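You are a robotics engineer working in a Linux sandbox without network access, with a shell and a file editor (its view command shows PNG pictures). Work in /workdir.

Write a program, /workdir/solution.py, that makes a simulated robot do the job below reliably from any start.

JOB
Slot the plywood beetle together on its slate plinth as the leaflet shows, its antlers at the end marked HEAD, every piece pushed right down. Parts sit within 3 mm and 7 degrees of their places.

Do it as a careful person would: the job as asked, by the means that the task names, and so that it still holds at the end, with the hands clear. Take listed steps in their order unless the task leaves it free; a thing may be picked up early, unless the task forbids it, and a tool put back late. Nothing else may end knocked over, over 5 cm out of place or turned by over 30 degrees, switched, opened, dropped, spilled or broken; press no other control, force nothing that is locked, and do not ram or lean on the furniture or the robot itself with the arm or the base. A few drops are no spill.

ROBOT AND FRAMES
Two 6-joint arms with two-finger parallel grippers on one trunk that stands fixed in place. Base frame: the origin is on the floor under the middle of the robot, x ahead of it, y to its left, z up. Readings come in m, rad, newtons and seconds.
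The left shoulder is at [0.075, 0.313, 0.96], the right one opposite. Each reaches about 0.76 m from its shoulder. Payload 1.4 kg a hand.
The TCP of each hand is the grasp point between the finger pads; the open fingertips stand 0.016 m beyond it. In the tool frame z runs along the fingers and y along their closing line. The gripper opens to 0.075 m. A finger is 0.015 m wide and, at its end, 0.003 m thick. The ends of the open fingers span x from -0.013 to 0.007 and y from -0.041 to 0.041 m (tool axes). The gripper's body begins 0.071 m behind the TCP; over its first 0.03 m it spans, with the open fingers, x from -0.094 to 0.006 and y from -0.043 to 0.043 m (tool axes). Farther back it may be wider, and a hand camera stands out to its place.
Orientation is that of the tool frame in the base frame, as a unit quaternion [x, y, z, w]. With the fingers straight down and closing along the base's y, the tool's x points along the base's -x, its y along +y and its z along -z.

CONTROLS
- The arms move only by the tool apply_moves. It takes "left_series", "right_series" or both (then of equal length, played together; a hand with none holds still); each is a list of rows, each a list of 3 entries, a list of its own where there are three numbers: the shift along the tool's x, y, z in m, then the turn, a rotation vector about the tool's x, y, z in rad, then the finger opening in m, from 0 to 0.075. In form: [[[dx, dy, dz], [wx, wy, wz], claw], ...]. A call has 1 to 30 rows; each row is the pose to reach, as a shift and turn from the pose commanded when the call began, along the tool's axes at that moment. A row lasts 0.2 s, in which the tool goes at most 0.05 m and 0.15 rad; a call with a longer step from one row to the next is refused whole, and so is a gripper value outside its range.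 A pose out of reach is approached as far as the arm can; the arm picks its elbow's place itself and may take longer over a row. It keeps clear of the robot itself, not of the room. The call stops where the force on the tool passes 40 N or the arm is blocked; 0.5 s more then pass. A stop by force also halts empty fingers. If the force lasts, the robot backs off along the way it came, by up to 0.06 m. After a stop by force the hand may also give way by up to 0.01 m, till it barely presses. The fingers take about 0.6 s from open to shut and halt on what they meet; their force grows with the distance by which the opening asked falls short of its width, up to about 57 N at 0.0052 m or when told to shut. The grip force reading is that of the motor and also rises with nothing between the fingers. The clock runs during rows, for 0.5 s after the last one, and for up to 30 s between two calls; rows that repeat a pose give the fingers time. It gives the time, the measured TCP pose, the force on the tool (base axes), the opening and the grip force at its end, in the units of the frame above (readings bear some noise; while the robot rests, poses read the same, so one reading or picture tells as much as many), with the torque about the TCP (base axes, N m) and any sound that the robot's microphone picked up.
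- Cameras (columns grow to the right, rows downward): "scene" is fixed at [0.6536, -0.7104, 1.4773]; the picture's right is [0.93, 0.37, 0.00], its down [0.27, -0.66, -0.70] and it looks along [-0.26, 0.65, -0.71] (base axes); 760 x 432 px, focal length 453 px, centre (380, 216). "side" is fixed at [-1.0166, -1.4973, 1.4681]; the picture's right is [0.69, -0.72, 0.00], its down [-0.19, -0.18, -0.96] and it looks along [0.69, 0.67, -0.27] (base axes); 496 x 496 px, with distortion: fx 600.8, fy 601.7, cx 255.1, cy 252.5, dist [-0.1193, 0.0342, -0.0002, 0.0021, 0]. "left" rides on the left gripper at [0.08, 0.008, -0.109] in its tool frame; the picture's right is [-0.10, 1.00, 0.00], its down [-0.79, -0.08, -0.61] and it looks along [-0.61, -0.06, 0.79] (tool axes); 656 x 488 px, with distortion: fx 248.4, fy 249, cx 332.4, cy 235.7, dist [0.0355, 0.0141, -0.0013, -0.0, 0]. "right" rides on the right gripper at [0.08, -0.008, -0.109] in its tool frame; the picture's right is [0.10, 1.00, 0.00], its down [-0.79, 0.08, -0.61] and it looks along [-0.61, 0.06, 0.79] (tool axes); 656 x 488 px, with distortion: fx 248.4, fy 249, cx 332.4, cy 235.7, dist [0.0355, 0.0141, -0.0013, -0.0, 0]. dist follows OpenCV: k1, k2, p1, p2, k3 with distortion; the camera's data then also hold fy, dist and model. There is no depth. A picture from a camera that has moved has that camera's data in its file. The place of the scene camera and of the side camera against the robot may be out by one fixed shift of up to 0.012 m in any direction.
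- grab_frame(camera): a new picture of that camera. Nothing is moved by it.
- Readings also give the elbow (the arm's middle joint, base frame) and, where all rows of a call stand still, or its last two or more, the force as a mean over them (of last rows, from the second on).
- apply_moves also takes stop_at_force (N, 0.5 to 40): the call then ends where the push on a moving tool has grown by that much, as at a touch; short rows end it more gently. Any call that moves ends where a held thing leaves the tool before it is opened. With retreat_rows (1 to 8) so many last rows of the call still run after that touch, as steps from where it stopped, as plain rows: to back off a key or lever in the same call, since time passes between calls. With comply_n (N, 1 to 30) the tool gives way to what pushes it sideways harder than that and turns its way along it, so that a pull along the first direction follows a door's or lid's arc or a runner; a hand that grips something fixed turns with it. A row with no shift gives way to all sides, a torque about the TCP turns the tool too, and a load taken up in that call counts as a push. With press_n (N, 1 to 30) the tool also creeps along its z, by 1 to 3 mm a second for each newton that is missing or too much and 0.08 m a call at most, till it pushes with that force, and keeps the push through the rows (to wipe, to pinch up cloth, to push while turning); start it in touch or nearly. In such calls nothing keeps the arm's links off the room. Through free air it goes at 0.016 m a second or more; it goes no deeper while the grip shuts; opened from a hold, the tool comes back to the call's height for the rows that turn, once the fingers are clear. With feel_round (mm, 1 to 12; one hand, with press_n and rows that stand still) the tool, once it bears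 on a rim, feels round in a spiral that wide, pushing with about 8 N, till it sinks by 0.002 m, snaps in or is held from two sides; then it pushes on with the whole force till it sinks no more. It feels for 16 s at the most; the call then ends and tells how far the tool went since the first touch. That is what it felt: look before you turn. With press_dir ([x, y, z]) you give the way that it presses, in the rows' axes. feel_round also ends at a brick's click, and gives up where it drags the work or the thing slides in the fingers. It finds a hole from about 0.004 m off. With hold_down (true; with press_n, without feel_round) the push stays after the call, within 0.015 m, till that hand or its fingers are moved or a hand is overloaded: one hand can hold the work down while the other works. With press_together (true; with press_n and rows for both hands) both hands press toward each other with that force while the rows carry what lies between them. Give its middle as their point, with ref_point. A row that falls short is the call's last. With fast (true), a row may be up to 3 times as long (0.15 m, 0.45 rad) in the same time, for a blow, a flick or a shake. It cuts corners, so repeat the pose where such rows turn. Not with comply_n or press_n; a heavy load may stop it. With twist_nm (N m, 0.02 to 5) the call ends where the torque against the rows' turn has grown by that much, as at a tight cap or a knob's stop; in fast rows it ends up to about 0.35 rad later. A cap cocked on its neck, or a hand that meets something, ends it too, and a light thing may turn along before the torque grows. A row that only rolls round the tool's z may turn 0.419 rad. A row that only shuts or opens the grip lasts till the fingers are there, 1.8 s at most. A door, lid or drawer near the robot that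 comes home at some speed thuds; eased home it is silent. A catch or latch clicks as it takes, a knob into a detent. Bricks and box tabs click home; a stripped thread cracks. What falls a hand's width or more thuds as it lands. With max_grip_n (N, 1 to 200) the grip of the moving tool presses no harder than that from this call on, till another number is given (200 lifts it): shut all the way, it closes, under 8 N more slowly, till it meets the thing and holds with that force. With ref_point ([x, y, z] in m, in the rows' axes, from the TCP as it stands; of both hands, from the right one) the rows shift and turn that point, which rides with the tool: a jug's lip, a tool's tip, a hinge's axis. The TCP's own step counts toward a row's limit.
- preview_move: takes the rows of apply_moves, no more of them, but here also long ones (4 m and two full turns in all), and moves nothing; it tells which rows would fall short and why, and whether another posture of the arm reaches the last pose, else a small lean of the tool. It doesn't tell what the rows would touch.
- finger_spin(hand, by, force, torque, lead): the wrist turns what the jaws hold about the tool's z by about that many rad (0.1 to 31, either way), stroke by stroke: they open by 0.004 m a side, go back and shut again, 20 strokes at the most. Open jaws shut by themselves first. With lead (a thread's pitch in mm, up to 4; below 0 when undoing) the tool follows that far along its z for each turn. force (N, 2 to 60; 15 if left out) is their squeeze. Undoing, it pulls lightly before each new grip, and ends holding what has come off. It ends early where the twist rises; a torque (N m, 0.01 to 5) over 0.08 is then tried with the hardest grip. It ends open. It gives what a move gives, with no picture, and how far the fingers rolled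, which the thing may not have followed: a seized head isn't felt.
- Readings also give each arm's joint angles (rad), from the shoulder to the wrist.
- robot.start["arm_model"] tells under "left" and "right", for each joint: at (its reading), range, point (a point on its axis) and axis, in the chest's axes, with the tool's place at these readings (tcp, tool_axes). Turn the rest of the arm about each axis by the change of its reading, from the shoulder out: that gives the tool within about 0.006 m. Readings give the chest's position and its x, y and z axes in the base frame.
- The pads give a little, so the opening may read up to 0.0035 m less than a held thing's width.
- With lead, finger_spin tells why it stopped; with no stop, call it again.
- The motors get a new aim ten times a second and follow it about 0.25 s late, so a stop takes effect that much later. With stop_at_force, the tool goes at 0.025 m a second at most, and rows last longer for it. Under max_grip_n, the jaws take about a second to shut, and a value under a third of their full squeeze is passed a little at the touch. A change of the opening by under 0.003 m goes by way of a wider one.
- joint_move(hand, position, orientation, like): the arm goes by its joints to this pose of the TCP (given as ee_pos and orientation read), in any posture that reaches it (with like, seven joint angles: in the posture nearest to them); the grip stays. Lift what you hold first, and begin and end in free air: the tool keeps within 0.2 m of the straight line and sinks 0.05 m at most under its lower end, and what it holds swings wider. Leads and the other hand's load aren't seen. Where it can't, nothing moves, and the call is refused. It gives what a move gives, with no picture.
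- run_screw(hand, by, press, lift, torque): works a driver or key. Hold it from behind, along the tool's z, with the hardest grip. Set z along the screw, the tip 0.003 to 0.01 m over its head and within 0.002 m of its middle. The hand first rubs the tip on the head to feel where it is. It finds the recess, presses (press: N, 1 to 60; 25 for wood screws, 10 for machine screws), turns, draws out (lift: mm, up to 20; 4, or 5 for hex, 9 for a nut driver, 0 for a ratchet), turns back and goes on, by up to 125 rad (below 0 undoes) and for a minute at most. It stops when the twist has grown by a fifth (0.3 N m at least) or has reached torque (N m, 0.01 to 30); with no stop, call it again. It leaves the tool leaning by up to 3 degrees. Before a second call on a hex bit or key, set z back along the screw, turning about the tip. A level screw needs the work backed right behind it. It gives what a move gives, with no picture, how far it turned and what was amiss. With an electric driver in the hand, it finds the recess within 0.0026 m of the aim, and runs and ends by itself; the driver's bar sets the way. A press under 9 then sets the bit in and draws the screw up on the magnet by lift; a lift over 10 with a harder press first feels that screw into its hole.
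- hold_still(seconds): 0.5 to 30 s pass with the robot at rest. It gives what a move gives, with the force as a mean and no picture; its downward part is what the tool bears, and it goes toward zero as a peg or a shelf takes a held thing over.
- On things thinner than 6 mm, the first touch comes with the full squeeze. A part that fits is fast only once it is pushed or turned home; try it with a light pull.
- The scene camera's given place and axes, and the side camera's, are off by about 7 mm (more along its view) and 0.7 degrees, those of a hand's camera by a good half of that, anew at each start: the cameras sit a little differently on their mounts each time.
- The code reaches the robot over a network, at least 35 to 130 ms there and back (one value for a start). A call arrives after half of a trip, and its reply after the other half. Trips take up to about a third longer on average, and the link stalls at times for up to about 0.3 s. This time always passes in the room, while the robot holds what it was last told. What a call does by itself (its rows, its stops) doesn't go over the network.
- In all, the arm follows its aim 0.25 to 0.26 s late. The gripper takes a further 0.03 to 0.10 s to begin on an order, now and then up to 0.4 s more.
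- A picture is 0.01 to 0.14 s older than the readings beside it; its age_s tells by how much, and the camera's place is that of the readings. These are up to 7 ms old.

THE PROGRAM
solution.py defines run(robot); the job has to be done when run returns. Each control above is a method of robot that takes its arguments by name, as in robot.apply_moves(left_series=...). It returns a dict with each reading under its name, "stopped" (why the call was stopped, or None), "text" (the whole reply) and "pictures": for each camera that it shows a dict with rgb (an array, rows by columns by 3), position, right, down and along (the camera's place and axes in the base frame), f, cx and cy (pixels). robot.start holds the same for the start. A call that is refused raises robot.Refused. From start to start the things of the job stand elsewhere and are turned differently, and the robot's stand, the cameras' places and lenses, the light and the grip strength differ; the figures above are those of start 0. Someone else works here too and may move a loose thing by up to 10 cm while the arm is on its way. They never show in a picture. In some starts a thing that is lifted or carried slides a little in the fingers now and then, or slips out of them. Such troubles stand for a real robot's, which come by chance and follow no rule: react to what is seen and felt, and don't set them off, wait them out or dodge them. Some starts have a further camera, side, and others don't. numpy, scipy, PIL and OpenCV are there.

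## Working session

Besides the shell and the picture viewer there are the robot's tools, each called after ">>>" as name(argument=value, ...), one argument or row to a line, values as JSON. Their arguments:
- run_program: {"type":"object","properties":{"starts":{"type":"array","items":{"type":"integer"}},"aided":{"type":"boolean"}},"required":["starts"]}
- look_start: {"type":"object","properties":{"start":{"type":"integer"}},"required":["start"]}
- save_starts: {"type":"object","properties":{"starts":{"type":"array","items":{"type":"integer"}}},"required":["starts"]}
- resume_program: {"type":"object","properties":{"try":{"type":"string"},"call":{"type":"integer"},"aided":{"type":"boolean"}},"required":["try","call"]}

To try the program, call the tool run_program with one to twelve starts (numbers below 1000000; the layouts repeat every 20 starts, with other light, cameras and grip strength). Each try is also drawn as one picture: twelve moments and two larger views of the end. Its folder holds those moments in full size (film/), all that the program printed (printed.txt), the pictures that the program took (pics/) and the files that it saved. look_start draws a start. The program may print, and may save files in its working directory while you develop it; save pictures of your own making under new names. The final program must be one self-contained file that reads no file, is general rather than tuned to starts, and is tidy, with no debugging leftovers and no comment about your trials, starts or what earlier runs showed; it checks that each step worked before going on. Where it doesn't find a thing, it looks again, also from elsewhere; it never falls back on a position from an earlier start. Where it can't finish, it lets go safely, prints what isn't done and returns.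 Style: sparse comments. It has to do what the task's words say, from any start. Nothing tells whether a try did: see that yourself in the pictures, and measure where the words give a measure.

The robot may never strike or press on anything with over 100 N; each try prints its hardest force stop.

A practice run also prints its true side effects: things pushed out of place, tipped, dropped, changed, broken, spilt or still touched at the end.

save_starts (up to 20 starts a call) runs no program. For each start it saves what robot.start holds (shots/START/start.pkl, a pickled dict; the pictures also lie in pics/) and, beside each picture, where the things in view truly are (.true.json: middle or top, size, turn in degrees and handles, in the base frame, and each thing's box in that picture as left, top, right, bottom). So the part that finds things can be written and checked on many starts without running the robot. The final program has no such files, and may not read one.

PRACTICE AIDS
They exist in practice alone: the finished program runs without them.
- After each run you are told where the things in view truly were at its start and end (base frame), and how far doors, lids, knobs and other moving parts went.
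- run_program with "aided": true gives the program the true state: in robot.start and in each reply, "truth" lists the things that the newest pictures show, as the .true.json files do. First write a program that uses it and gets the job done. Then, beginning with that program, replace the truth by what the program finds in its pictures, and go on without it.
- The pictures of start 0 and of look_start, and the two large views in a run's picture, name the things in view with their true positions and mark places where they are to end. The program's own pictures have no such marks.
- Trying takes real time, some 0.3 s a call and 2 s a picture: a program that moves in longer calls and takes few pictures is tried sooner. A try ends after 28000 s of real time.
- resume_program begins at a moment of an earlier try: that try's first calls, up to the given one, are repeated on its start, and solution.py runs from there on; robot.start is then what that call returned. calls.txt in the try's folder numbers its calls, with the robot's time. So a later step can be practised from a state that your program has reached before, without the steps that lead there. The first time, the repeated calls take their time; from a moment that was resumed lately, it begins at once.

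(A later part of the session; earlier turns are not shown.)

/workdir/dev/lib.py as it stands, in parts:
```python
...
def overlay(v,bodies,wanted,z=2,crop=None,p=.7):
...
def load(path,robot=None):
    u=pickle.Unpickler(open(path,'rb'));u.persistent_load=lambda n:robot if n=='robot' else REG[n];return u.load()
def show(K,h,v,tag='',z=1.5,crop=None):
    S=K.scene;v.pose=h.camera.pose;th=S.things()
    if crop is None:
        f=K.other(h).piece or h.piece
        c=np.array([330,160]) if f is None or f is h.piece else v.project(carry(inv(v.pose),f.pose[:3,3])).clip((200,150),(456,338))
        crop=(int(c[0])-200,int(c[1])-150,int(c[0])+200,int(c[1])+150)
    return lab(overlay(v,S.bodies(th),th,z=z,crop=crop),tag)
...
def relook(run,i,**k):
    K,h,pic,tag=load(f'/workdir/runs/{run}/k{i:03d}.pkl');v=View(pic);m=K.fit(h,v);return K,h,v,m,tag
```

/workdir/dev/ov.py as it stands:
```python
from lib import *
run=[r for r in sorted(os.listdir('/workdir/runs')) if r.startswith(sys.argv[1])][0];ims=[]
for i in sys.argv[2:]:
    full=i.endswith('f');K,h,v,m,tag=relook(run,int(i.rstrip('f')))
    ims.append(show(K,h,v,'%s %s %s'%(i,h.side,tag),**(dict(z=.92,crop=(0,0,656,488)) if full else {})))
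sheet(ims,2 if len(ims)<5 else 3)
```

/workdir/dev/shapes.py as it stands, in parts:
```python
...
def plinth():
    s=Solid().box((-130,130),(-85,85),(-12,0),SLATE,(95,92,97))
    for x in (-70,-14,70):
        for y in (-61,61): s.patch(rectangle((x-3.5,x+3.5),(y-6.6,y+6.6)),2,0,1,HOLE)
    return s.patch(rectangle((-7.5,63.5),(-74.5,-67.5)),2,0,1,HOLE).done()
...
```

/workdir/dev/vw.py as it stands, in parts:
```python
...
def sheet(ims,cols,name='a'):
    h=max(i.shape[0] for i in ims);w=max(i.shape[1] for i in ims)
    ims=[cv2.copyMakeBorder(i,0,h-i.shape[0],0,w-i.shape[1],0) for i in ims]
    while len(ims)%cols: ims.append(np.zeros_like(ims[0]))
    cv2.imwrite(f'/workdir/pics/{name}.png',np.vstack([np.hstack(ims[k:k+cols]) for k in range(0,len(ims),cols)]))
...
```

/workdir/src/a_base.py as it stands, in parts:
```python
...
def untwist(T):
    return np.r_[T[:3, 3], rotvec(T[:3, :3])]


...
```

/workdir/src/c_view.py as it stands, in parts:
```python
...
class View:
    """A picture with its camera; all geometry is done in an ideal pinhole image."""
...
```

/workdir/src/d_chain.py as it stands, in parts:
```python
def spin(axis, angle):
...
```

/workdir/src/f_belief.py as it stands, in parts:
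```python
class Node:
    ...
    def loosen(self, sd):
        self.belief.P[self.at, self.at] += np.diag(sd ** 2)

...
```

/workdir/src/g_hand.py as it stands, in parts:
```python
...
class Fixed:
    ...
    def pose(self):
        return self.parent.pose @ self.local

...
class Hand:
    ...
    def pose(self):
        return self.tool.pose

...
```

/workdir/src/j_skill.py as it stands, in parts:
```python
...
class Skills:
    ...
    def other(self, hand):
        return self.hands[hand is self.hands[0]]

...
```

```bash
cd /workdir; cut -c1-170 runs/014_start34/log.txt; echo; grep -v "grasp miss\|width\|watch" runs/014_start43/log.txt | cut -c1-150 | head -150
```

```text
   1 !! apply_moves 1 None None clock: 1.7 left_ee_pos: [0.3656, 0.1949, 1.0476] left_orientation: [0.002, 0.998, -0.002, 0.064] left_ft_force: [-1.9, -1.0, -1.4] left_wr
  10 !! apply_moves 3 None None clock: 6.2 left_ee_pos: [0.3658, 0.195, 1.0477] left_orientation: [0.001, 0.998, -0.001, 0.064] left_ft_force: [-3.3, 0.5, -2.9] left_wris
  61 ===== 0 call 12 leg arch right cost 0.1 lean 0 tilt -6 [ 6.9  0.  46.5]
  71 LOOK 1 r above leg arch 0.63/1564
  74 grasp miss [ 0.8 -4.3 -0.1] [-1.5  0.   0. ]
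  76 grasp miss [-0.5 -1.8 -1.9] [-2.2 -3.  -0.1]
  85 width 0.0057
 111 watch 3.1 [-0.1 -1.7  2.3  0.3 -0.5  0.7] [0.3 0.3 0.9]
 124 LOOK 2 l entry 0.58/1257 held 0.53/106 [-0.1 -0.  -1.8 -1.1 -7.8  2.6]
 127 LOOK 3 r entry 0.57/1479 held 0.40/163 [-1.4  0.4  0.6  5.5  5.2 16.4]
 135 peck [ 2.6  0.1  8.6 14.4  1.8 12. ] [2.4 1.4 5. ] [-3.1 -4.  -1.4]
 136 LOOK 4 r peck 0.58/1464 held 0.41/153 [-1.4  0.5  0.5  7.3  4.3 16.8]
 136 seen [ 1.6  0.9  9.1 15.3  2.5 10.6]
 144 peck [ 2.7 -0.1  8.5 14.1 -2.  10.6] [4.2 4.6 5.9] [-4.3 -3.5 -1.4]
 146 LOOK 5 r peck 0.58/1461 held 0.41/155 [-1.4  0.5  0.6  7.5  5.  16.7]
 146 seen [ 2.6  0.4  7.7 19.3  1.9 12.3]
 153 peck [ 0.6  0.   7.1 14.9 -0.3  6.3] [4.6 4.3 6. ] [-5.  -2.3 -1.4]
 155 LOOK 6 r peck 0.58/1455 held 0.37/158 [-1.3  0.6  0.5  8.1  5.1 16.8]
 155 seen [ 0.2  0.4  6.4 19.4  1.   6.9]
 162 peck [-1.  -0.7  7.5 10.9  3.1 11.2] [6.  5.8 5.6] [-5.  -2.4 -1.4]
 164 LOOK 7 r peck 0.58/1457 held 0.42/157 [-1.4  0.6  0.5  7.7  5.  16.6]
 164 seen [-0.8 -0.6  6.8 11.8  3.9  9.1]
 172 peck [ 0.2 -0.7  6.7 11.6  2.   7. ] [2.8 1.8 5.6] [-4.3 -2.5 -1.4]
 174 LOOK 8 r peck 0.58/1470 held 0.41/158 [-1.3  0.6  0.5  7.6  4.6 16.6]
 174 seen [ 0.2 -0.6  6.9 13.3  0.7  8. ]
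 180 peck [ 1.2 -0.4  6.6 11.7  2.3  8.3] [6.5 5.3 6.6] [-4.1 -2.1 -1.4]
 182 LOOK 9 r peck 0.59/1461 held 0.42/157 [-1.4  0.6  0.5  7.6  5.1 16.5]
 182 seen [ 1.  -0.4  6.6 13.5  2.1  9.5]
 189 peck [ 1.4  1.8  6.4 17.2  2.3  9.1] [6.8 6.1 5.7] [-4.3 -1.4 -1.4]
 191 LOOK 10 r peck 0.59/1447 held 0.42/160 [-1.4  0.6  0.5  7.9  4.6 16.6]
 191 seen [ 1.2  1.7  6.2 17.8  1.   7.3]
 198 peck [-0.5  0.2  6.5 11.6  1.  11.2] [2.8 1.7 5.7] [-5.  -1.5 -1.4]
 200 LOOK 11 r peck 0.58/1452 held 0.38/161 [-1.4  0.6  0.5  8.3  5.1 16.3]
 200 seen [-0.4  0.3  6.5 13.   2.5 11.5]
 207 peck [ 0.1  0.5  6.7 12.7  2.6  5.4] [0.8 0.6 4.6] [-5.  -1.9 -1.4]
 209 LOOK 12 r peck 0.58/1465 held 0.38/161 [-1.4  0.6  0.4  8.5  4.6 16.1]
 209 seen [ 0.1  0.6  6.6 13.4  1.9  5.3]
 216 peck [ 0.1 -1.1  6.5 11.   0.3  9.2] [4.6 3.2 6.2] [-5.  -2.  -1.4]
 218 LOOK 13 r peck 0.59/1470 held 0.41/161 [-1.4  0.6  0.5  8.5  4.7 16. ]
 218 seen [ 0.  -1.1  6.5 11.5  0.1 10.9]

   1 !! apply_moves 1 None None clock: 2.1 left_ee_pos: [0.3443, 0.3493, 1.0434] left_orientation: [-0.001, 0.999, 0.018, 0.032] left_ft_force: [-7.2,
  11 !! apply_moves 3 None None clock: 7.2 left_ee_pos: [0.3445, 0.3493, 1.0437] left_orientation: [0.0, 0.999, 0.018, 0.033] left_ft_force: [-4.0, -0
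  62 ===== 0 call 12 leg arch right cost 0.3 lean 0 tilt -12 [ 7.8  0.  46.4]
  71 LOOK 1 r above leg arch 0.58/1578 leg arch 0.29/169
 128 LOOK 2 l entry 0.60/1210 held 0.59/122 [-1.1  0.   0.  -3.5  1.6 -7. ]
 131 LOOK 3 r entry 0.51/1269 held 0.44/183 [-0.2  0.2  0.7  7.9 -1.1 -2.6]
 138 peck [ 1.4  0.3 -0.7 12.3 -4.6  0.5] [1.3 0.1 0.8] [-3.4 -4.8 -0.5]
 142 down 0 [ 0.7  0.3 -1.6 -5.6 -1.4  5.2] [5.2 6.3 4.3]
 147 down 1 [ 0.1  0.8 -3.  -5.9 -2.1  1.8] [ 0.5 -0.5  9.5]
 149 LOOK 4 l down 0.61/1145 held 0.55/109 [-0.1  0.2  1.6  7.3 -6.3 -2.4]
 149 seen [ 0.5  0.3 -1.4 -8.  -7.1  1.4]
 154 pressed [  1.1   0.2  -2.8 -13.9  -5.9   3.7] [-5.2 -5.8 13.6]
 157 relaxed [ -0.3   0.7   0.2 -17.4  -7.    1.6]
 164 LOOK 5 l left 0.59/1271
 164 seated leg arch [  0.4  -0.4  -0.8 -92.8   0.5  -0.6] [ 0.4  0.6  0.4 18.8  4.4  9.3]
 165 ===== 1 call 32 leg arch right cost 0.0 lean 0 tilt 0 [-6.  0. 47.]
 174 LOOK 6 r above leg arch 0.51/1798
 200 LOOK 7 l entry 0.61/1224 held 0.57/86 [-1.5  0.   0.1  3.6  9.9  0.4]
 202 LOOK 8 r entry 0.54/1542 held 0.54/180 [ -2.3  -0.4   0.6 -14.    3.4   2.4]
 209 peck [-0.9  0.2  1.4 -9.4  5.8  2.1] [ 0.7 -0.8  2.6] [-3.2 -4.6 -1.2]
 214 down 0 [-0.7 -0.4 -2.  -0.8  3.2  1.9] [5.2 6.  6.6]
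 217 down 0 [ 0.4 -1.3 -2.2  0.4  2.3 -0.4] [-1.9 -1.2  8.1]
 222 down 1 [ 0.2 -1.  -2.6  0.3  2.2 -0.5] [ 1.2 -0.3 10.1]
 224 LOOK 9 l down 0.62/1199 held 0.50/58 [ -2.4  -0.4   2.1 -13.6   1.4   2.7]
 224 seen [-0.4 -1.1 -0.6  1.3 -0.  -0.2]
 229 pressed [-0.4 -1.3 -2.1  3.3  0.2 -2.5] [-3.5 -3.  16.4]
 232 relaxed [ 0.5 -2.2  1.6  6.3  1.4 -5.2]
 237 LOOK 10 l left 0.62/1272
 237 seated leg arch [-0.   0.2 -0.5 29.7 -3.  12.2] [ 0.4  0.7  0.5 22.7  5.8 13.3]
 238 ===== 2 call 50 leg arch right cost 0.0 lean 0 tilt 0 [-6.  0. 47.]
 244 LOOK 11 r above leg arch 0.48/1568 leg arch 0.31/180
 272 LOOK 12 l entry 0.58/1011 held 0.56/94 [-1.1 -0.   0.5  5.6  1.1 -1.3]
 274 LOOK 13 r entry 0.55/1766 held 0.53/180 [-1.7 -0.2  1.  -7.5 -4.   1.1] plinth 0.34/285
 280 peck [ -1.5  -1.7   9.1 -10.8   3.1  -0.4] [ 1.  -0.4  6.1] [-1.9 -4.9 -1. ]
 282 LOOK 14 r peck 0.55/1667 held 0.47/182 [-1.8 -0.3  0.9 -8.7 -4.1  1.1] plinth 0.33/260
 282 seen [ -1.3  -2.    9.5 -12.4   3.2   1. ]
 288 peck [ -0.9   1.2   9.5 -11.2   9.1  -1.1] [ 0.9 -0.3  6.4] [-3.5 -5.  -0.9]
 290 LOOK 15 r peck 0.55/1670 held 0.48/182 [-1.8 -0.3  0.9 -8.6 -4.1  1.1] plinth 0.33/272
 290 seen [ -1.    1.    9.6 -11.    8.3  -1.1]
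 298 peck [ -1.   -0.1   0.2 -14.9   6.    0.9] [0.4 0.  2.2] [-3.5 -4.1 -0.9]
 303 down 0 [-0.6 -1.3 -1.4  1.6 13.9  3.9] [2.9 3.  9.7]
 307 down 0 [-0.9 -0.6 -1.4  2.1 12.1  6.6] [ 3.9  2.1 10.2]
 312 down 1 [-0.3 -1.5 -2.   2.1 12.2  2.6] [ 4.   0.9 12.5]
 314 LOOK 16 l down 0.58/976 held 0.59/86 [ -2.5  -0.2   0.   -8.3 -11.4   1.5]
 314 seen [-0.7 -1.7 -2.3  2.6  5.   2.7]
 318 pressed [-0.5 -1.7 -3.5  4.3  7.3  0.6] [-1.9 -0.4 19.2]
 320 relaxed [-0.9 -2.4 -0.6  5.  10.1  0.7]
 327 LOOK 17 l left 0.57/1079
 327 seated leg arch [-0.7  0.1 -1.6 10.3  3.9  1.7] [ 0.3  0.6  0.5 22.3  7.2 14.6]
 328 ===== 3 call 73 spine right cost 0.0 lean 0 tilt 0 [ 3.  0. 31.]
 337 LOOK 18 r above spine 0.53/1505
 380 LOOK 19 l entry 0.65/806 held 0.65/160 [-1.2 -0.1 -1.3 -4.  -2.4 -0. ]
 382 LOOK 20 r entry 0.55/944 held 0.67/274 [-1.1  0.1  0.4  4.8  3.   1.4]
 388 peck [  2.5  -2.2   8.9  -3.8 -14.    4.5] [-4.1 -7.1  1.1] [-1.5 -4.1 -0.8]
 392 down 0 [ 1.2 -0.7 -1.  -4.7 -1.6  2.1] [2.1 3.1 5.9]
 397 down 0 [ 1.7  0.5 -1.5  1.5 -0.9 -1.7] [4.8 5.8 8.3]
 404 down 1 [ 2.2  1.3 -2.3  2.8  0.9 -1.8] [ 2.1  2.2 10.7]
 406 LOOK 21 l down 0.64/767 held 0.62/115 [-2.2  0.1  1.8  4.7  0.8  1.4]
 406 seen [ 0.2  0.8 -0.7  2.4 -1.3 -2. ]
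 410 pressed [-0.   0.9 -1.8  6.1  3.4 -3.5] [ 4.3  5.7 17.4]
 413 relaxed [ 1.3  0.1 -0.6  9.7  1.5 -0.7]
 420 LOOK 22 l left 0.64/958
 420 seated spine [ 0.1 -0.2 -1.2  2.4  0.7  2.3] [0.4 0.4 0.5 5.9 4.  4.2]
 421 ===== 4 call 94 large rib left cost 0.5 lean 0 tilt 12 [-16.7   0.   49.6]
 431 LOOK 23 l above large rib 0.56/1342
 471 LOOK 24 r entry 0.56/919 held 0.63/106 [-2.1  0.  -0.6 -0.5 -0.8 -2.1]
 473 LOOK 25 l entry 0.62/2344 held 0.56/83 [ -1.5   0.4  -0.2   2.6   0.2 -12.3]
 478 peck [ 0.6  3.  32.6 10.9 -3.9  7.9] [ 1.3 -0.7  2.5] [ 2.1  4.1 -1.6]
 480 down 0 [ 1.5  3.2 15.   8.2  1.8  3.2] [ 0.6 -0.5  1.5]
 483 down 0 [ 1.3  1.4 -0.5  0.   7.8  3.8] [ 2.5 -2.4  3.6]
 487 down 0 [ 0.9  0.1 -0.5 -2.5 -1.8  1.4] [ 3.8 -4.9 10.2]
 491 down 1 [ 1.4  1.1 -0.9 -2.5  0.   1.2] [ 1.8 -2.5 13.4]
 492 LOOK 26 r down 0.56/778 held 0.60/88 [ -1.4   0.4  -0.2   3.5   3.3 -12.6]
 492 seen [ 0.1  1.4 -1.  -0.9  2.7  1.6]
 496 pressed [ 0.7  1.1 -1.3 -5.5 -7.7 -1. ] [-3.3  2.7 18.9]
 498 relaxed [ 1.8  0.7 -1.8 -7.  -5.5 -1.3]
 503 LOOK 27 r left 0.56/847
 503 seated large rib [ 0.5  0.3 -1.6  6.5  3.   0.3] [ 0.3  0.5  0.4 11.4  5.6  9.1]
 503 ===== 5 call 117 large rib left cost 0.5 lean 0 tilt 12 [-16.7   0.   49.6]
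 513 LOOK 28 l above large rib 0.54/1308
 552 LOOK 29 r entry 0.55/972 held 0.62/121 [-1.2  0.1 -0.4  2.1  5.2 -1.6]
 554 LOOK 30 l entry 0.61/2430 held 0.57/76 [ -1.1   0.5  -0.2   5.6   3.  -11.3]
 559 peck [-0.1  3.4 30.5  8.1  2.  11.6] [ 1.  -1.2  1.6] [ 2.3  4.7 -1.4]
 562 down 0 [ 2.1  2.5 29.3  5.9 -5.8 -3.8] [ 3.  -3.4 10. ]
 568 down 1 [ 0.   2.1  7.8  5.2  2.5 -3. ] [-0.4 -0.4  2.3]
 571 down 0 [ 0.9  1.1 -0.9  0.1  6.6  2.5] [0.2 0.  7.5]
 575 down 0 [ 0.8  0.4 -1.  -2.3 -0.7  0.1] [ 1.4 -1.7 11.1]
 579 down 1 [ 1.   0.5 -0.7 -4.3 -2.9  1.8] [ 3.1 -3.1 13.5]
 581 LOOK 31 r down 0.56/782 held 0.57/109 [ -0.8   0.5  -0.2   5.9   7.  -11.9]
 581 seen [ 0.1  0.7 -0.6 -4.   0.5  1.9]
 586 pressed [ 0.   0.3 -1.4 -7.7 -5.7  3.5] [ 0.2 -1.4 17.8]
 588 relaxed [ 0.   1.2 -1.6 -3.2  3.2  1.8]
 596 LOOK 32 r left 0.56/990
 596 seated large rib [ 0.2  0.2 -1.4  2.8  2.7  1.6] [0.3 0.4 0.5 8.1 5.8 7.5]
 596 ===== 6 call 139 large rib left cost 0.7 lean 0 tilt 12 [-16.7   0.   49.6]
 605 LOOK 33 l above large rib 0.51/1128
 646 LOOK 34 r entry 0.62/1934 held 0.61/104 [-4.7  0.3 -0.1  3.1  7.7  1.1]
 649 LOOK 35 l entry 0.62/2449 held 0.51/83 [ -2.7   0.4  -0.8   1.4  -0.6 -10.4]
 656 peck [-0.5  2.9 29.3 12.   3.1  9.7] [ 4.3 -4.8  0.6] [ 2.5  5.  -0.9]
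 660 down 0 [  5.1   1.6  19.1  -0.7 -13.6   0.3] [-2.9  1.9 -0.3]
 664 down 0 [  4.3   0.8  11.8  -1.7 -14.6   0.8] [ 2.5 -2.6  7. ]
 669 down 0 [  4.6   0.6  11.7  -3.7 -18.9   2.6] [ 1.9 -1.3  9.7]
 674 down 1 [  5.2   0.7  11.4  -5.7 -23.1   4.4] [ 0.2 -0.5 10.8]
 676 LOOK 36 r down 0.61/1823 held 0.61/96 [ -0.9   0.4  -1.2   1.6   3.3 -11.5]
 676 seen [  7.3   0.5  11.4  -6.2 -20.8   3.2]
 678 LOOK 37 l stalled 0.62/2518 held 0.49/83 [ -2.1   0.5  -1.5   5.    2.6 -10.8]
 686 peck [  0.3   0.4  11.    3.  -11.4   7. ] [ 2.7 -4.3  7.5] [ 2.5  5.  -0.9]
 687 LOOK 38 l peck 0.58/2572 held 0.52/87 [ -2.1   0.5  -1.5   6.2   2.1 -10.3]
 687 seen [ -1.4   0.3  10.6   3.9 -13.    5.6]
 697 peck [0.5 3.1 1.7 7.3 2.7 8.8] [-0.1 -0.3  2.4] [ 1.5  4.6 -0.9]
 701 down 0 [-0.2  0.9 -0.7 -1.2  4.6  1. ] [ 4.  -5.5  9.6]
 705 down 0 [ 0.5  1.1 -0.8 -3.9  3.5  2.9] [ 1.8 -2.7  9.6]
 709 down 1 [ 0.4  1.1 -1.1 -5.2 -2.4  3. ] [ 3. -4. 13.]
 710 LOOK 39 r down 0.61/1774 held 0.56/97 [ -2.1   0.6  -1.9   6.5   5.  -10.7]
 710 seen [ 0.3  1.6 -1.3 -4.7  0.3  2.4]
 716 pressed [ -0.3   0.6  -1.7 -10.   -5.9   1.9] [ 2.  -3.4 18.4]
 718 relaxed [ 1.5  1.  -3.1 -8.5 -0.3  2.1]
 723 LOOK 40 r left 0.61/1933
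 723 seated large rib [ 0.6 -0.  -1.5 10.7 -1.5  1.6] [0.4 0.5 0.5 8.5 6.2 7.6]
 724 ===== 7 call 168 middle rib left cost 0.4 lean 0 tilt 6 [-18.2   0.   39.3]
 731 LOOK 41 l above middle rib 0.60/1036
 758 LOOK 42 r entry 0.57/1088 held 0.69/65 [-0.6  0.  -1.1 -0.4  2.6 -3.7]
 760 LOOK 43 l entry 0.63/2546 held 0.52/46 [ -0.7   0.2  -0.6  -1.7   0.9 -10.8]
 764 peck [ 1.4  3.2 23.8 13.4  1.5 13.4] [ 0.4 -0.4  1.8] [ 1.   5.  -2.3]
 767 down 0 [ 2.5  3.2 21.   6.6 -4.9  3.4] [ 3.9 -3.2  8.6]
 770 down 0 [ 1.8  2.  20.5  6.8 -4.6  1.3] [ 2.1 -1.1  8.8]
 773 down 1 [ 2.2  3.1 20.2  3.1 -7.1  5.1] [ 2.6 -2.6 13.2]
 775 LOOK 44 r down 0.54/1102 held 0.68/36 [ -0.4   0.2  -0.6  -0.6   4.9 -12.3]
 775 seen [-0.   3.7 19.9  3.9 -4.7  3.8]
 777 LOOK 45 l stalled 0.63/2569 held 0.41/47 [ -0.8   0.2  -0.6  -0.2   0.6 -12.8]
 782 peck [ 1.9  1.8 11.9  9.4 -3.1  6.5] [ 2.2 -1.4  0.7] [ 1.   5.  -2.3]
 785 down 0 [ 1.6  1.  11.6 -2.6  0.5  3.9] [ 4.3 -3.7  9.9]
 789 down 1 [ 1.7  0.5 11.5 -3.2 -6.4  4.1] [ 2.9 -2.7 13.4]
 791 LOOK 46 r down 0.54/1029 held 0.62/31 [ -0.3   0.2  -0.4   0.1   9.1 -13.2]
 791 seen [ 3.2  0.9 11.8 -3.2  2.9  4.1]
 793 LOOK 47 l stalled 0.63/2566 held 0.46/43 [ -0.7   0.2  -0.6   0.7   4.  -12.5]
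 801 peck [ 0.5  2.1  3.  10.7 -0.5  7.2] [ 0.  -0.2  2.1] [ 1.   5.  -2.3]
 806 down 0 [-0.6 -1.2  0.1 -1.3  5.4  3.9] [ 1.3 -2.1  7.9]
 810 down 0 [-0.2 -0.5 -0.1  0.2  2.4 -2.6] [ 3.8 -3.9  9.9]
 815 down 1 [ 0.6  0.7 -0.  -1.2  0.5 -0.9] [-1.  -0.2 11.4]
 817 LOOK 48 r down 0.56/917 held 0.51/21 [ -0.2   0.2  -0.8   0.8   7.5 -12.7]
 817 seen [-0.   1.  -0.4 -1.5  3.4 -1.2]
 823 pressed [ 0.   0.9 -0.7 -5.  -0.8  0.8] [ 1.1 -1.5 19.9]
 825 relaxed [ 0.8  1.5 -2.8 -1.7  7.3  1. ]
 832 LOOK 49 r left 0.54/1205 antlers 0.32/42
 832 seated middle rib [ 0.3 -0.1 -1.3  0.   1.2 -5.4] [ 0.5  0.7  0.7 25.6 17.1 23.5]
 832 ===== 8 call 199 middle rib left cost 0.8 lean 0 tilt 18 [-18.7   0.   38.1]
 840 LOOK 50 l above middle rib 0.56/1363
 886 LOOK 51 r entry 0.60/1304 held 0.67/39 [-0.1  0.   0.6  0.9 -3.7  0.4]
 888 LOOK 52 l entry 0.60/2478 held 0.53/57 [-1.3  0.3 -0.6  1.8 -1.3 -9.6]
```

View /workdir/runs/014_start43/film.png

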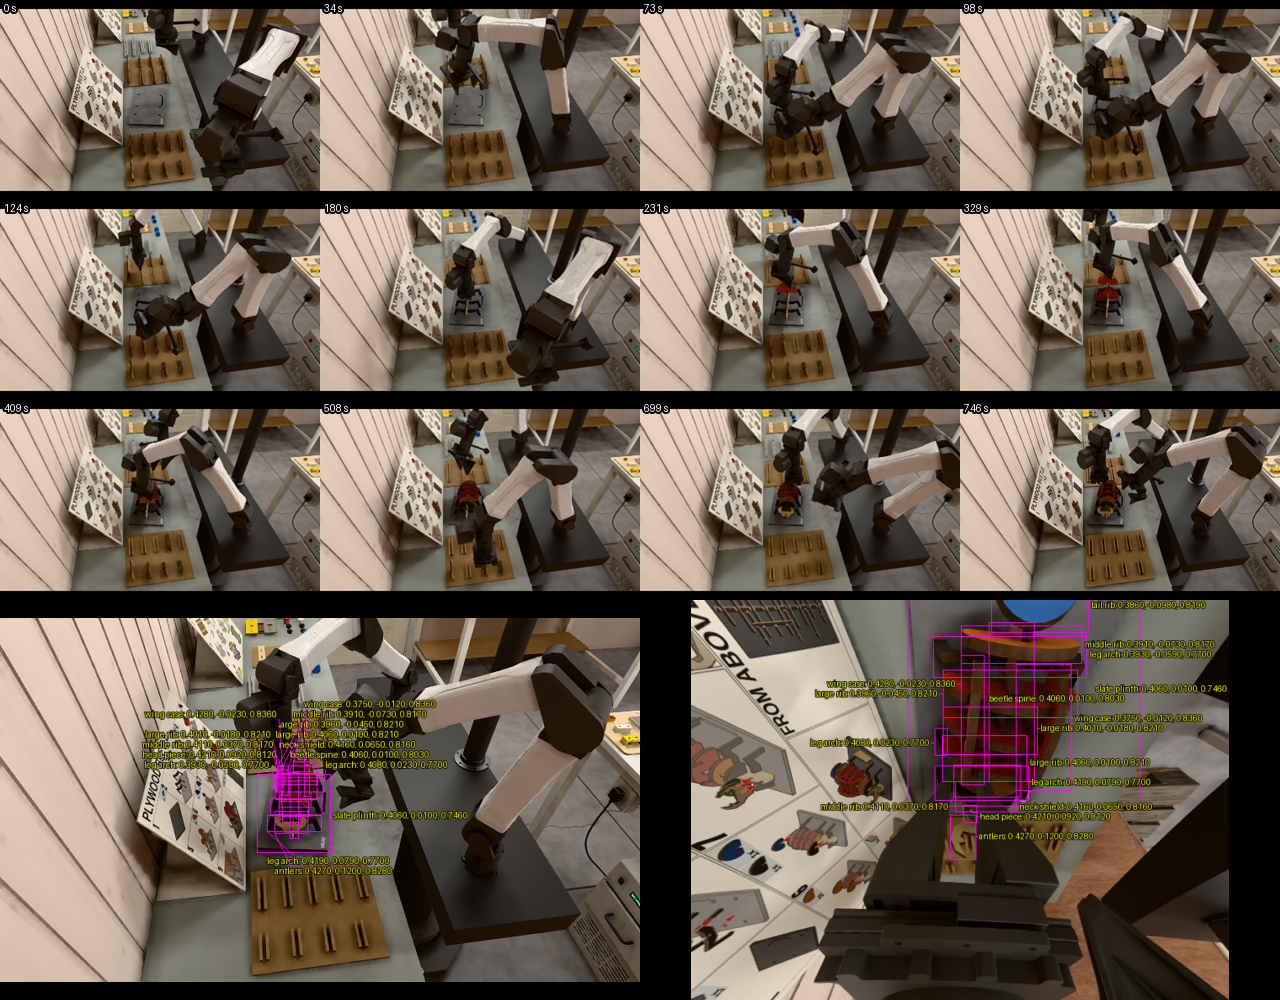

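```bash
cd /workdir; grep -v "width\|watch\|relaxed" runs/014_start43/log.txt | cut -c1-130 | awk '$1>=886' | grep -v "LOOK.*\(above\|left\)" | sed 's/  */ /g' | head -150; cd dev; python ov.py 014_start34 2 3 10 13
```

```text
 886 LOOK 51 r entry 0.60/1304 held 0.67/39 [-0.1 0. 0.6 0.9 -3.7 0.4]
 888 LOOK 52 l entry 0.60/2478 held 0.53/57 [-1.3 0.3 -0.6 1.8 -1.3 -9.6]
 896 peck [ 1.4 5.4 23. 13.3 -0.8 6.1] [-0.6 -0.5 1.3] [ 1.9 5. -3. ]
 899 down 0 [ 2.8 -0.3 20.8 -6.3 -7.8 4.7] [ 2.1 -3.5 6.8]
 902 down 0 [ 1.5 1.8 4.8 3.3 1.3 -5.3] [0.3 0.9 1.5]
 906 down 0 [ 2.2 0.6 0. -2.1 -3.7 -2.6] [-1.4 -0.5 7.7]
 909 down 0 [ 2.1 0.5 -0.1 -2. -3.5 -2.5] [-0.4 -0.9 7.7]
 915 down 1 [ 2.2 -0.2 -0.6 -5.5 -7.6 -3.2] [-2.7 1.2 9.9]
 916 LOOK 53 r down 0.61/1212 held 0.72/28 [ -1.9 0.3 -1.4 1.6 1.3 -10.3]
 916 seen [ 0. 0.5 -0.3 -5.8 -5.2 -2.9]
 922 pressed [ -0.8 -3. -1.1 -10.6 -11.7 -9.5] [-0.4 -2.2 17.7]
 930 seated middle rib [ 0.8 -0.2 -1.5 9.8 5.9 -3.4] [ 0.4 0.6 0.5 24.7 12.1 18.8]
 931 ===== 9 call 221 neck shield left cost 0.2 lean 0 tilt 6 [-14.1 0. 38.7]
 939 grasp miss [ 0.5 -1.9 1.7] [ 1.9 5. -3. ]
 954 LOOK 56 r entry 0.56/1616 held 0.55/53 [-1.2 -0. -0.1 -1.3 -0.6 -1.9]
 956 LOOK 57 l entry 0.60/2439 held 0.52/44 [-1.2 0.2 -0. -0.7 0.1 -8.7]
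 960 peck [ 0.7 4.3 20.5 13.9 1.4 13. ] [-0.7 -0.2 1.7] [ 2.1 3.7 -1.8]
 962 down 0 [ 1.4 2.8 18.1 9.1 -0.4 -2.6] [ 4.7 -3.3 9. ]
 965 down 0 [ 1.6 3.1 18.2 10.8 0.2 2.2] [ 0.3 -1. 9.2]
 968 down 1 [1.2 1.4 5.3 0.5 3.7 5.3] [ 0.1 -0.3 8. ]
 970 down 0 [2.1 1.6 2.2 1.4 0.6 2.8] [ 4.1 -3.3 8.5]
 972 down 0 [ 1.8 1.1 2.1 -4.5 -4.6 2.6] [ 4.3 -3.4 10.8]
 976 down 1 [ 1.8 0.4 1.9 -3.7 -7.5 0.5] [-0.5 0.9 11.8]
 977 LOOK 58 r down 0.56/1548 held 0.55/24 [-1.4 0.3 -1.2 -0.6 4.9 -8.1]
 977 seen [ 0.6 1.3 1.3 -3.6 -3.4 2.4]
 980 pressed [ 1.3 1.8 1.1 -6.8 -11.7 4.1] [ 1.7 -2. 19.5]
 987 seated neck shield [ 0.7 -0.3 -0.1 47.4 9.3 -5.3] [ 0.4 0.7 0.6 23.3 15.6 20.1]
 988 ===== 10 call 243 tail rib left cost 1.8 lean 0 tilt -18 [17.8 0. 35.2]
 995 grasp miss [0.5 1.2 0.6] [ 2.1 3.7 -1.8]
1012 LOOK 61 r entry 0.63/1330 held 0.68/32 [ -1.6 0. 0.6 1. -10.3 -0.7]
1014 LOOK 62 l entry 0.60/2538 held 0.41/25 [-1.7 -0.2 0.4 1.6 -9.6 -6.3] plinth 0.33/63
1017 peck [-1.8 -5. 14.3 -7.1 6.7 7.5] [ 0.9 -1. 1.5] [ 2.5 4.5 -1.4]
1019 down 0 [-4.4 2.1 9.2 14.4 10.1 4.2] [-1.3 -0.6 5.2]
1022 down 0 [-4.9 5.3 5.9 22.8 16.1 -6.1] [-1.3 -0.3 5.3]
1025 down 0 [-3.5 8.7 3.1 26.9 20.7 -8.8] [-1.4 -1.1 5.6]
1027 down 0 [-4.4 12.2 0. 37.1 24.7 -5.2] [-6.1 2.2 3. ]
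1030 down 0 [-4.5 13.3 -1. 40.5 23.1 -8.9] [-2.1 -1.7 5.8]
1033 down 1 [ -4.9 16.6 -5.1 52.8 26.7 -15.9] [-2.6 -2.6 6.4]
1036 down 0 [-4.2 16.7 -5.8 56.1 22.4 -9.2] [-1.7 -2.2 4.8]
1039 down 1 [ -4.6 18.3 -9.5 59.3 24.7 -12.9] [-4.3 0.8 7.3]
1043 down 0 [ -3.2 17.5 -9.7 58.7 20.7 -16.9] [-1.6 -3.6 5.4]
1048 down 1 [ -3.8 17.4 -11.8 58.7 22.6 -14.9] [-1.1 -2. 7.3]
1051 down 0 [ -5.1 17.7 -11.7 60.7 24.8 -13.3] [-2.1 -1.2 6.3]
1057 down 1 [ -5.5 17.3 -12.6 57.6 26.9 -17. ] [-1.9 -1. 7.6]
1059 LOOK 63 r down 0.62/994 held 0.50/31 [ -2.1 -0.2 0.1 0.3 -16.3 -6.4]
1059 seen [ -5. 16.4 -13. 56.4 21. -17.3]
1064 pressed [ -6.8 20.4 -16.6 62.7 40.8 -15.6] [-3.2 -2.6 12.6]
1075 seated tail rib [-1.2 0.2 0.6 16.1 -8.9 -0.9] [ 0.5 0.7 0.8 28.8 15.9 23.1]
1076 ===== 11 call 272 antlers left cost 0.3 lean 0 tilt 6 [14.7 0. 32.7]
1090 grasp miss [0.2 2. 2. ] [ 2.5 4.5 -1.4]
1117 LOOK 66 r entry 0.58/1190 held 0.58/44 [ -2. -0. -0. -0.3 -10.4 -0.6] plinth 0.26/72
1119 LOOK 67 l entry 0.60/2028 held 0.58/127 [ -2.7 0.4 0.2 1.7 0.2 -14.2]
1127 peck [ 0.1 3.4 10.4 10.6 -0.1 12.2] [ 0.9 -0.1 2.8] [2.8 5. 0. ]
1131 down 0 [ 0.8 2. -1.3 1.2 1.5 10. ] [-1.9 0.4 4.1]
1135 down 0 [ 0.8 3.4 -5.1 6.8 -2.3 -2.2] [-2.5 1.1 5.9]
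1139 down 0 [ 0.4 3.6 -5.9 6.5 -0.3 0.9] [-0.7 0.5 6.4]
1146 down 1 [ 0.9 4.2 -8. 6.4 1.7 3. ] [-0.5 1.6 10.9]
1152 down 0 [ 0.9 4.6 -8. 6.6 1.6 3.1] [0.7 0.8 7.6]
1161 down 1 [ 0.7 4.8 -8.7 6.7 1.6 3.1] [ 1.4 0.9 11. ]
1163 LOOK 68 r down 0.41/1095 held 0.62/33 [ -2.3 0.4 0. 2. 6.5 -14.3] plinth 0.29/77 middle rib 0.04/47 large rib 0.07/
1163 seen [ 1.2 4.5 -8.7 7.8 8. 0.8]
1174 pressed [ 3.1 8. -15.2 8.2 -10.4 -1.3] [ 4.4 -0.2 16.6]
1187 seated antlers [ 1.1 -0.1 -3.3 -3.7 2.1 81.6] [ 0.5 0.6 0.6 19.2 8.4 12.8]
1188 ===== 12 call 294 head piece left cost 1.1 lean 0 tilt 6 [-2.5 0. 43. ]
1198 grasp miss [-1.1 -1.5 -1.6] [2.8 5. 0. ]
1231 LOOK 71 r entry 0.42/996 held 0.53/36 [-1.1 -0. -2.8 1. -4.6 -0.3] middle rib 0.09/62 large rib 0.07/96 large rib 0.09/105
1236 LOOK 72 l entry 0.56/2293 held 0.52/32 [-0.6 0.3 -0.9 -1.8 1. -4.5] plinth 0.33/218 middle rib 0.28/57
1240 peck [ 1. 2.5 14.6 11.4 1.2 11. ] [ 0.2 -0.8 1.2] [ 1.8 4.1 -1. ]
1244 down 0 [ 1.6 1.7 -0.9 3.5 6.7 2.8] [0.3 0.2 2.5]
1248 down 0 [ 1.6 1. -2.8 1.1 1.6 3.1] [ 5.4 -3.2 9.5]
1250 down 0 [ 1.9 1.1 -2.7 -1.1 -2.4 7.1] [ 4.4 -3. 9.6]
1255 down 1 [ 1.9 0.9 -2.9 -2.8 -2.5 -0. ] [ 3.6 -1.8 12.9]
1257 LOOK 73 r down 0.45/941 held 0.00/0 [-0.8 0.3 -0.9 -1.7 1.7 -5.1] middle rib 0.18/65 large rib 0.06/87
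1257 seen [ 0.5 0.3 -2.9 0.6 -0.2 2.1]
1261 pressed [ 0.8 1.1 -3.4 -10.3 -2.9 4.3] [-3.6 1.5 18.5]
1272 seated head piece [-0.1 0.1 0.6 -3.8 -0.6 -0.3] [ 1. 0.7 1.2 34.3 17.4 26.2]
1273 ===== 13 call 315 wing case right cost 0.1 lean 0 tilt -6 [-5.6 0. 42.8]
1284 grasp miss [0.3 0.4 0.9] [-1.5 -4.1 -0.8]
1307 LOOK 76 l entry 0.54/1118 held 0.70/116 [-2.2 -0. 0.6 1.7 0.4 2.3] middle rib 0.31/43
1310 LOOK 77 r entry 0.38/1230 held 0.36/94 [-2. 0.1 -0. -0.6 -0.1 0.3] middle rib 0.32/110 large rib 0.18/101 large rib 0.07/
1315 peck [ 1.5 -1.7 19.3 -8.4 -13.3 0.6] [3.7 3.6 1.5] [-1.3 -3.8 -0.2]
1318 down 0 [ 5.8 3.9 5.7 -4.8 -14.3 1.5] [-0.8 1.1 2.4]
1321 down 0 [ 4.3 -1.2 0.2 -12.4 -14.7 1.1] [1.9 2.1 7. ]
1324 down 0 [ 5.2 -0.9 -0.5 -4.2 -11.1 -2. ] [2.7 2.6 9.7]
1329 down 1 [ 5. -0.9 -1.6 -3.5 -6.5 -2.2] [ 1.4 3.4 12.5]
1330 LOOK 78 l down 0.55/927 held 0.54/55 [-2.5 0.1 1.5 -0.3 -4.1 0.4]
1330 seen [ 4.5 -1.4 -0. -2.7 -11.8 0.4]
1336 pressed [ 3.3 -3.1 -1.9 5.3 2.1 -1.2] [-3.7 -0.8 18.3]
1344 seated wing case [ 1.7 0. 0.6 1.7 -3.3 19.8] [ 0.5 0.6 0.8 25.7 14.3 16.4]
1344 ===== 14 call 336 wing case right cost 0.3 lean 0 tilt 6 [ 9.5 0. 43.2]
1354 grasp miss [ 1.9 -0.5 0.2] [-1.3 -3.8 -0.2]
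1372 LOOK 81 l entry 0.54/1952 held 0.65/141 [-2.4 0. 0.9 -3.7 -0.7 2.9] wing case 0.11/157 large rib 0.16/52 neck shield 0.27
1374 LOOK 82 r entry 0.38/1255 held 0.29/123 [-2.1 0. 0.5 1.8 -3.5 2.3] plinth 0.13/102 spine 0.32/96 wing case 0.33/175 larg
1379 peck [-2.9 2.7 17.8 13.6 16.8 3.2] [7.1 4.5 0.5] [ 0. -3.8 -0. ]
1382 down 0 [-6.1 -1.4 0.6 6.9 17. -3.7] [4.2 4.2 0.7]
1386 down 0 [-3.1 -1.9 -3.1 -0.2 4.2 -3. ] [8.4 6. 6.9]
1389 down 0 [-3.3 -1.8 -3.7 -2. 1.7 -4.6] [1.6 0.1 8.3]
1394 down 1 [-2.7 -2. -4.4 -3.8 2.8 -1.7] [ 6.5 4.9 13.1]
1396 LOOK 83 l down 0.57/1833 held 0.56/41 [-2.1 0. 1.8 2.5 5.4 2.9] large rib 0.20/49
1396 seen [-3.5 -1.6 -2.6 -3.1 12.1 -1. ]
1401 pressed [ -3.5 -2.2 -3.9 -17.6 -7.2 -3.6] [ 4.2 2.9 17.4]
1409 seated wing case [-0.3 0.3 -1.8 -0.7 -2.1 23.9] [ 0.4 0.7 0.5 21.8 8. 17.1]
```

View /workdir/pics/a.png

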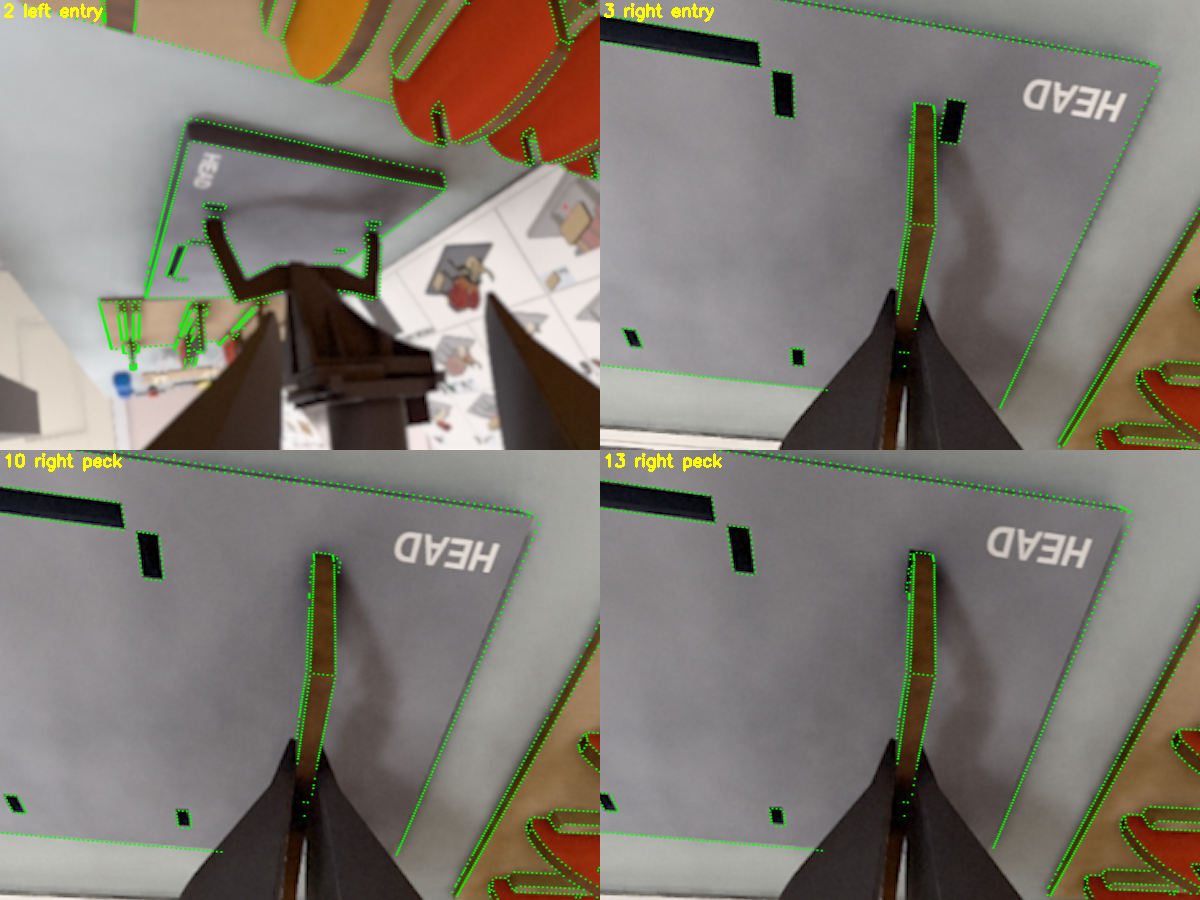

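```bash
cd /workdir/dev; python ov.py 014_start43 61 63 64 68 81 84; python -c "
from lib import *
for i in (1,6,11,18,23,28,33,41,50,55,60,65,70,75,80):
    K,h,v,m,tag=relook('014_start43',i);p=min([p for p in K.scene.pieces if p.place=='rack'],key=lambda p:np.linalg.norm(p.pose[:3,3]-h.pose[:3,3]))
    print(tag,p.off/MM,p.sd[:3]/MM,'cam side %.2f'%(h.pose[:3,0]@p.pose[:3,0]),h.camera.off/MM)
"
```

```text
above leg arch [ 0.04 -1.44  0.   38.19  0.26  6.61] [0.23 0.2  0.1 ] cam side 0.98 [ 1.17 -2.09  9.14 -8.06 -9.29 -6.88]
above leg arch [ 0.   -0.05 -0.03  2.92 -0.03 -0.54] [0.16 0.14 0.09] cam side -1.00 [ 0.77 -2.21  9.08 -9.26 -6.5  -7.48]
above leg arch [-0.26 -0.17 -0.03 -6.84  1.68  3.08] [0.13 0.13 0.08] cam side -1.00 [ 0.66 -2.2   9.08 -9.2  -5.59 -7.41]
above spine [ 0.13  0.08 -0.04  0.34  0.43 -1.1 ] [0.12 0.14 0.08] cam side 1.00 [ 0.49 -2.23  9.22 -9.36 -4.31 -7.55]
above large rib [ 0.01 -0.07  0.03 -2.71  0.06 -0.64] [0.14 0.11 0.08] cam side -0.98 [ 2.98 -3.21 -0.48 -0.16 -7.38 21.56]
above large rib [ 0.06 -0.13 -0.02 -2.82 -0.81 -0.7 ] [0.1  0.09 0.07] cam side -0.98 [ 2.92 -3.24 -0.47 -0.32 -7.18 20.46]
above large rib [-0.01 -0.07 -0.04 -0.98 -1.13  0.07] [0.1  0.1  0.07] cam side -0.98 [ 2.89 -3.29 -0.46 -0.78 -7.23 19.61]
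above middle rib [-0.04  0.04  0.07 -0.76 -0.18 -0.82] [0.17 0.17 0.09] cam side -1.00 [ 2.85 -3.35 -0.35 -1.17 -7.16 18.81]
above middle rib [-0.   -0.03  0.04 -2.57 -0.2  -1.92] [0.14 0.12 0.08] cam side -0.96 [ 2.86 -3.37 -0.27 -1.27 -7.28 18.24]
above neck shield [ 0.02  0.03 -0.04 -4.42  0.44  0.12] [0.1  0.12 0.09] cam side -1.00 [ 2.81 -3.36 -0.24 -1.07 -7.11 17.64]
above tail rib [-0.02  0.08  0.01  1.44 -0.11  0.51] [0.1  0.15 0.09] cam side 0.95 [ 2.69 -3.4  -0.43 -1.61 -6.37 16.69]
above antlers [-0.07  0.14 -0.07 -1.4   0.34 -0.37] [0.11 0.12 0.08] cam side -1.00 [ 2.66 -3.41 -0.41 -1.63 -6.16 16.16]
above head piece [0.08 0.13 0.01 2.26 0.09 0.65] [0.11 0.14 0.09] cam side -1.00 [ 2.56 -3.4  -0.37 -1.49 -5.64 15.08]
above wing case [-0.04 -0.    0.01 -2.93  0.63 -1.07] [0.11 0.1  0.09] cam side 1.00 [  0.19  -2.31   9.26 -10.18  -2.31  -7.8 ]
above wing case [ 0.05 -0.09  0.1  -3.87 -0.37 -1.83] [0.08 0.08 0.07] cam side -0.99 [  0.16  -2.31   9.26 -10.29  -2.04  -7.75]
```

View /workdir/pics/a.png

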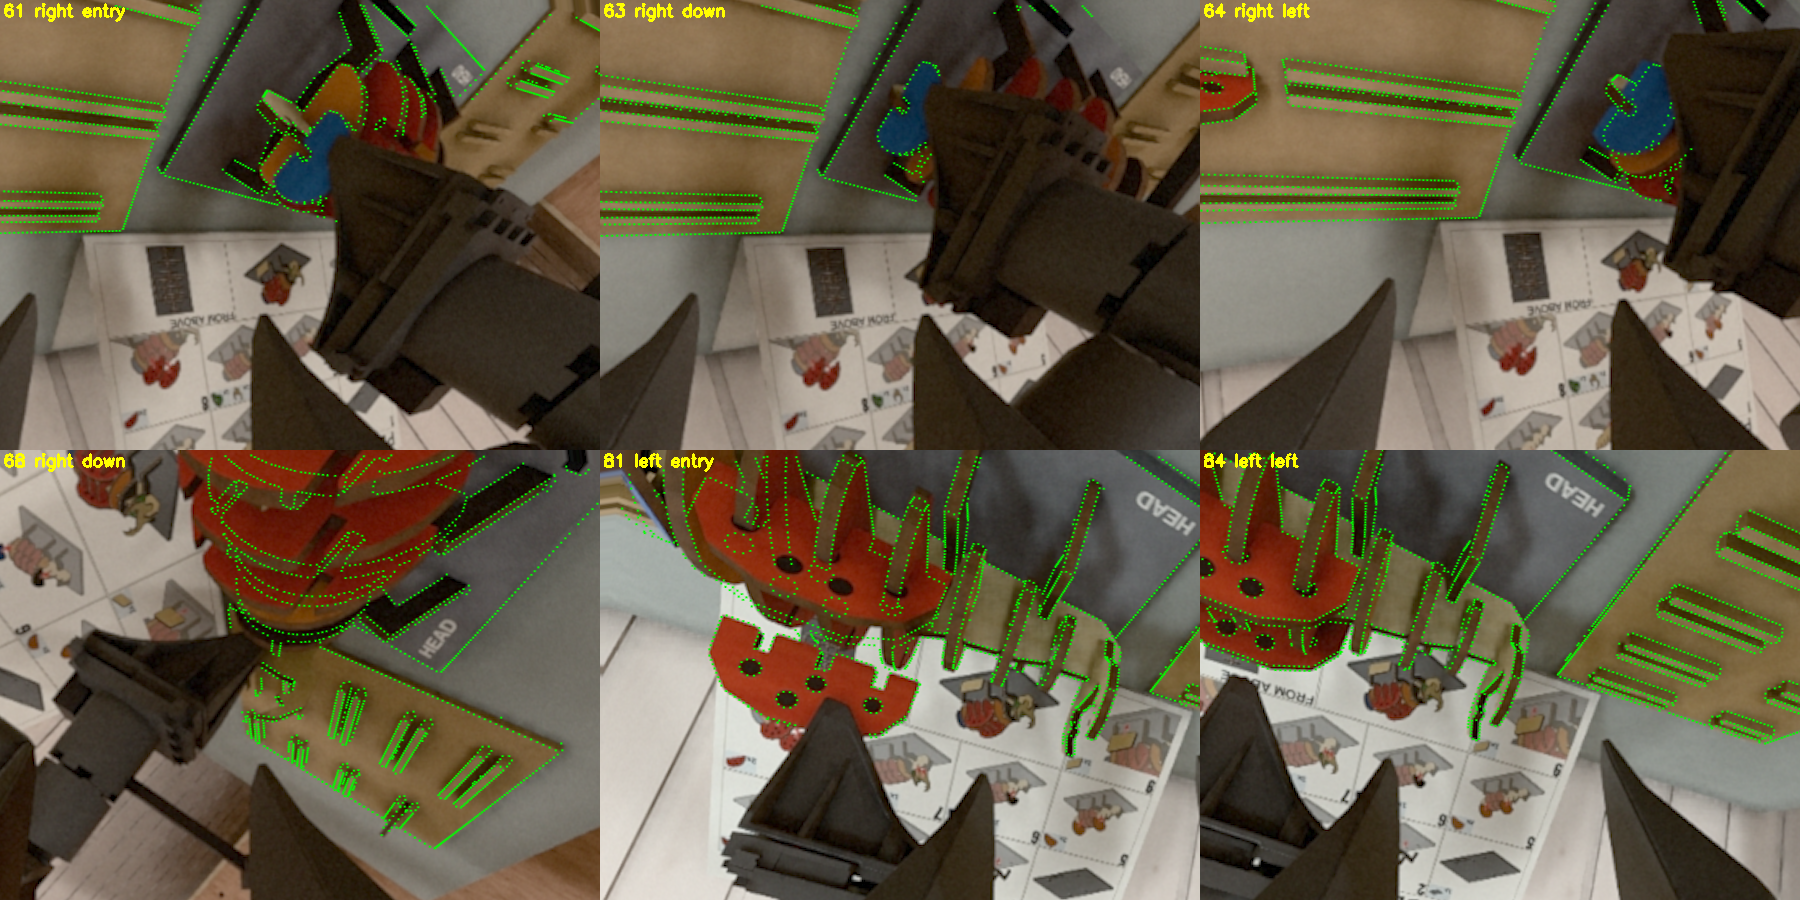

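```bash
cd /workdir/dev; python -c "
from lib import *
ims=[]
for i in (3,4,5,6,13):
    K,h,pic,tag=load(f'/workdir/runs/014_start34/k{i:03d}.pkl');v=View(pic);p=h.piece
    p.loosen(SLIDE);m=K.fit(h,v)
    print(i,p.off/MM,p.sd/MM,untwist(inv(K.scene.plinth.pose@STEPS[0][0][1]@spin(2,np.pi*(p.pose[:3,0]@(K.scene.plinth.pose@STEPS[0][0][1])[:3,0]<0)))@p.pose)/MM)
    if i in(3,13): ims.append(show(K,h,v,str(i),z=3.5,crop=(270,50,390,300)));v.pose=h.camera.pose;ims.append(overlay(v,[],[],z=3.5,crop=(270,50,390,300)))
sheet(ims,4)
K,h,pic,tag=load('/workdir/runs/014_start43/k002.pkl');o=K.other(h);print(o.piece.local, o.piece.off)
"
```

```text
3 [-1.5   0.38  1.13  4.59 10.21 16.21] [0.37 0.19 1.31 3.49 7.37 3.53] [-0.76  8.73 13.59 24.27  2.5  29.32]
4 [-1.53  0.48  0.06  7.3   1.54 16.77] [0.36 0.16 1.03 2.52 6.48 3.11] [ 1.52  0.86  8.67 15.13 -0.3  10.63]
5 [-1.32  0.53  1.81  6.79 11.53 16.79] [0.34 0.15 0.76 2.15 5.58 2.92] [ 2.68  0.4   8.89 18.74  8.55 12.41]
6 [-1.01  0.55  0.1   7.74  4.56 16.44] [0.36 0.14 0.87 2.02 6.03 2.8 ] [ 0.55  0.43  5.97 18.88  0.37  6.67]
13 [-0.61  0.62  0.59  8.59 -4.1  16.23] [0.35 0.11 1.   1.51 6.37 2.5 ] [ 0.83 -1.08  6.6  11.54 -8.61 11.08]
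[[ 0.98  0.   -0.2   0.  ]
 [ 0.   -1.    0.    0.  ]
 [-0.2  -0.   -0.98  0.05]
 [ 0.    0.    0.    1.  ]] [0. 0. 0. 0. 0. 0.]
```

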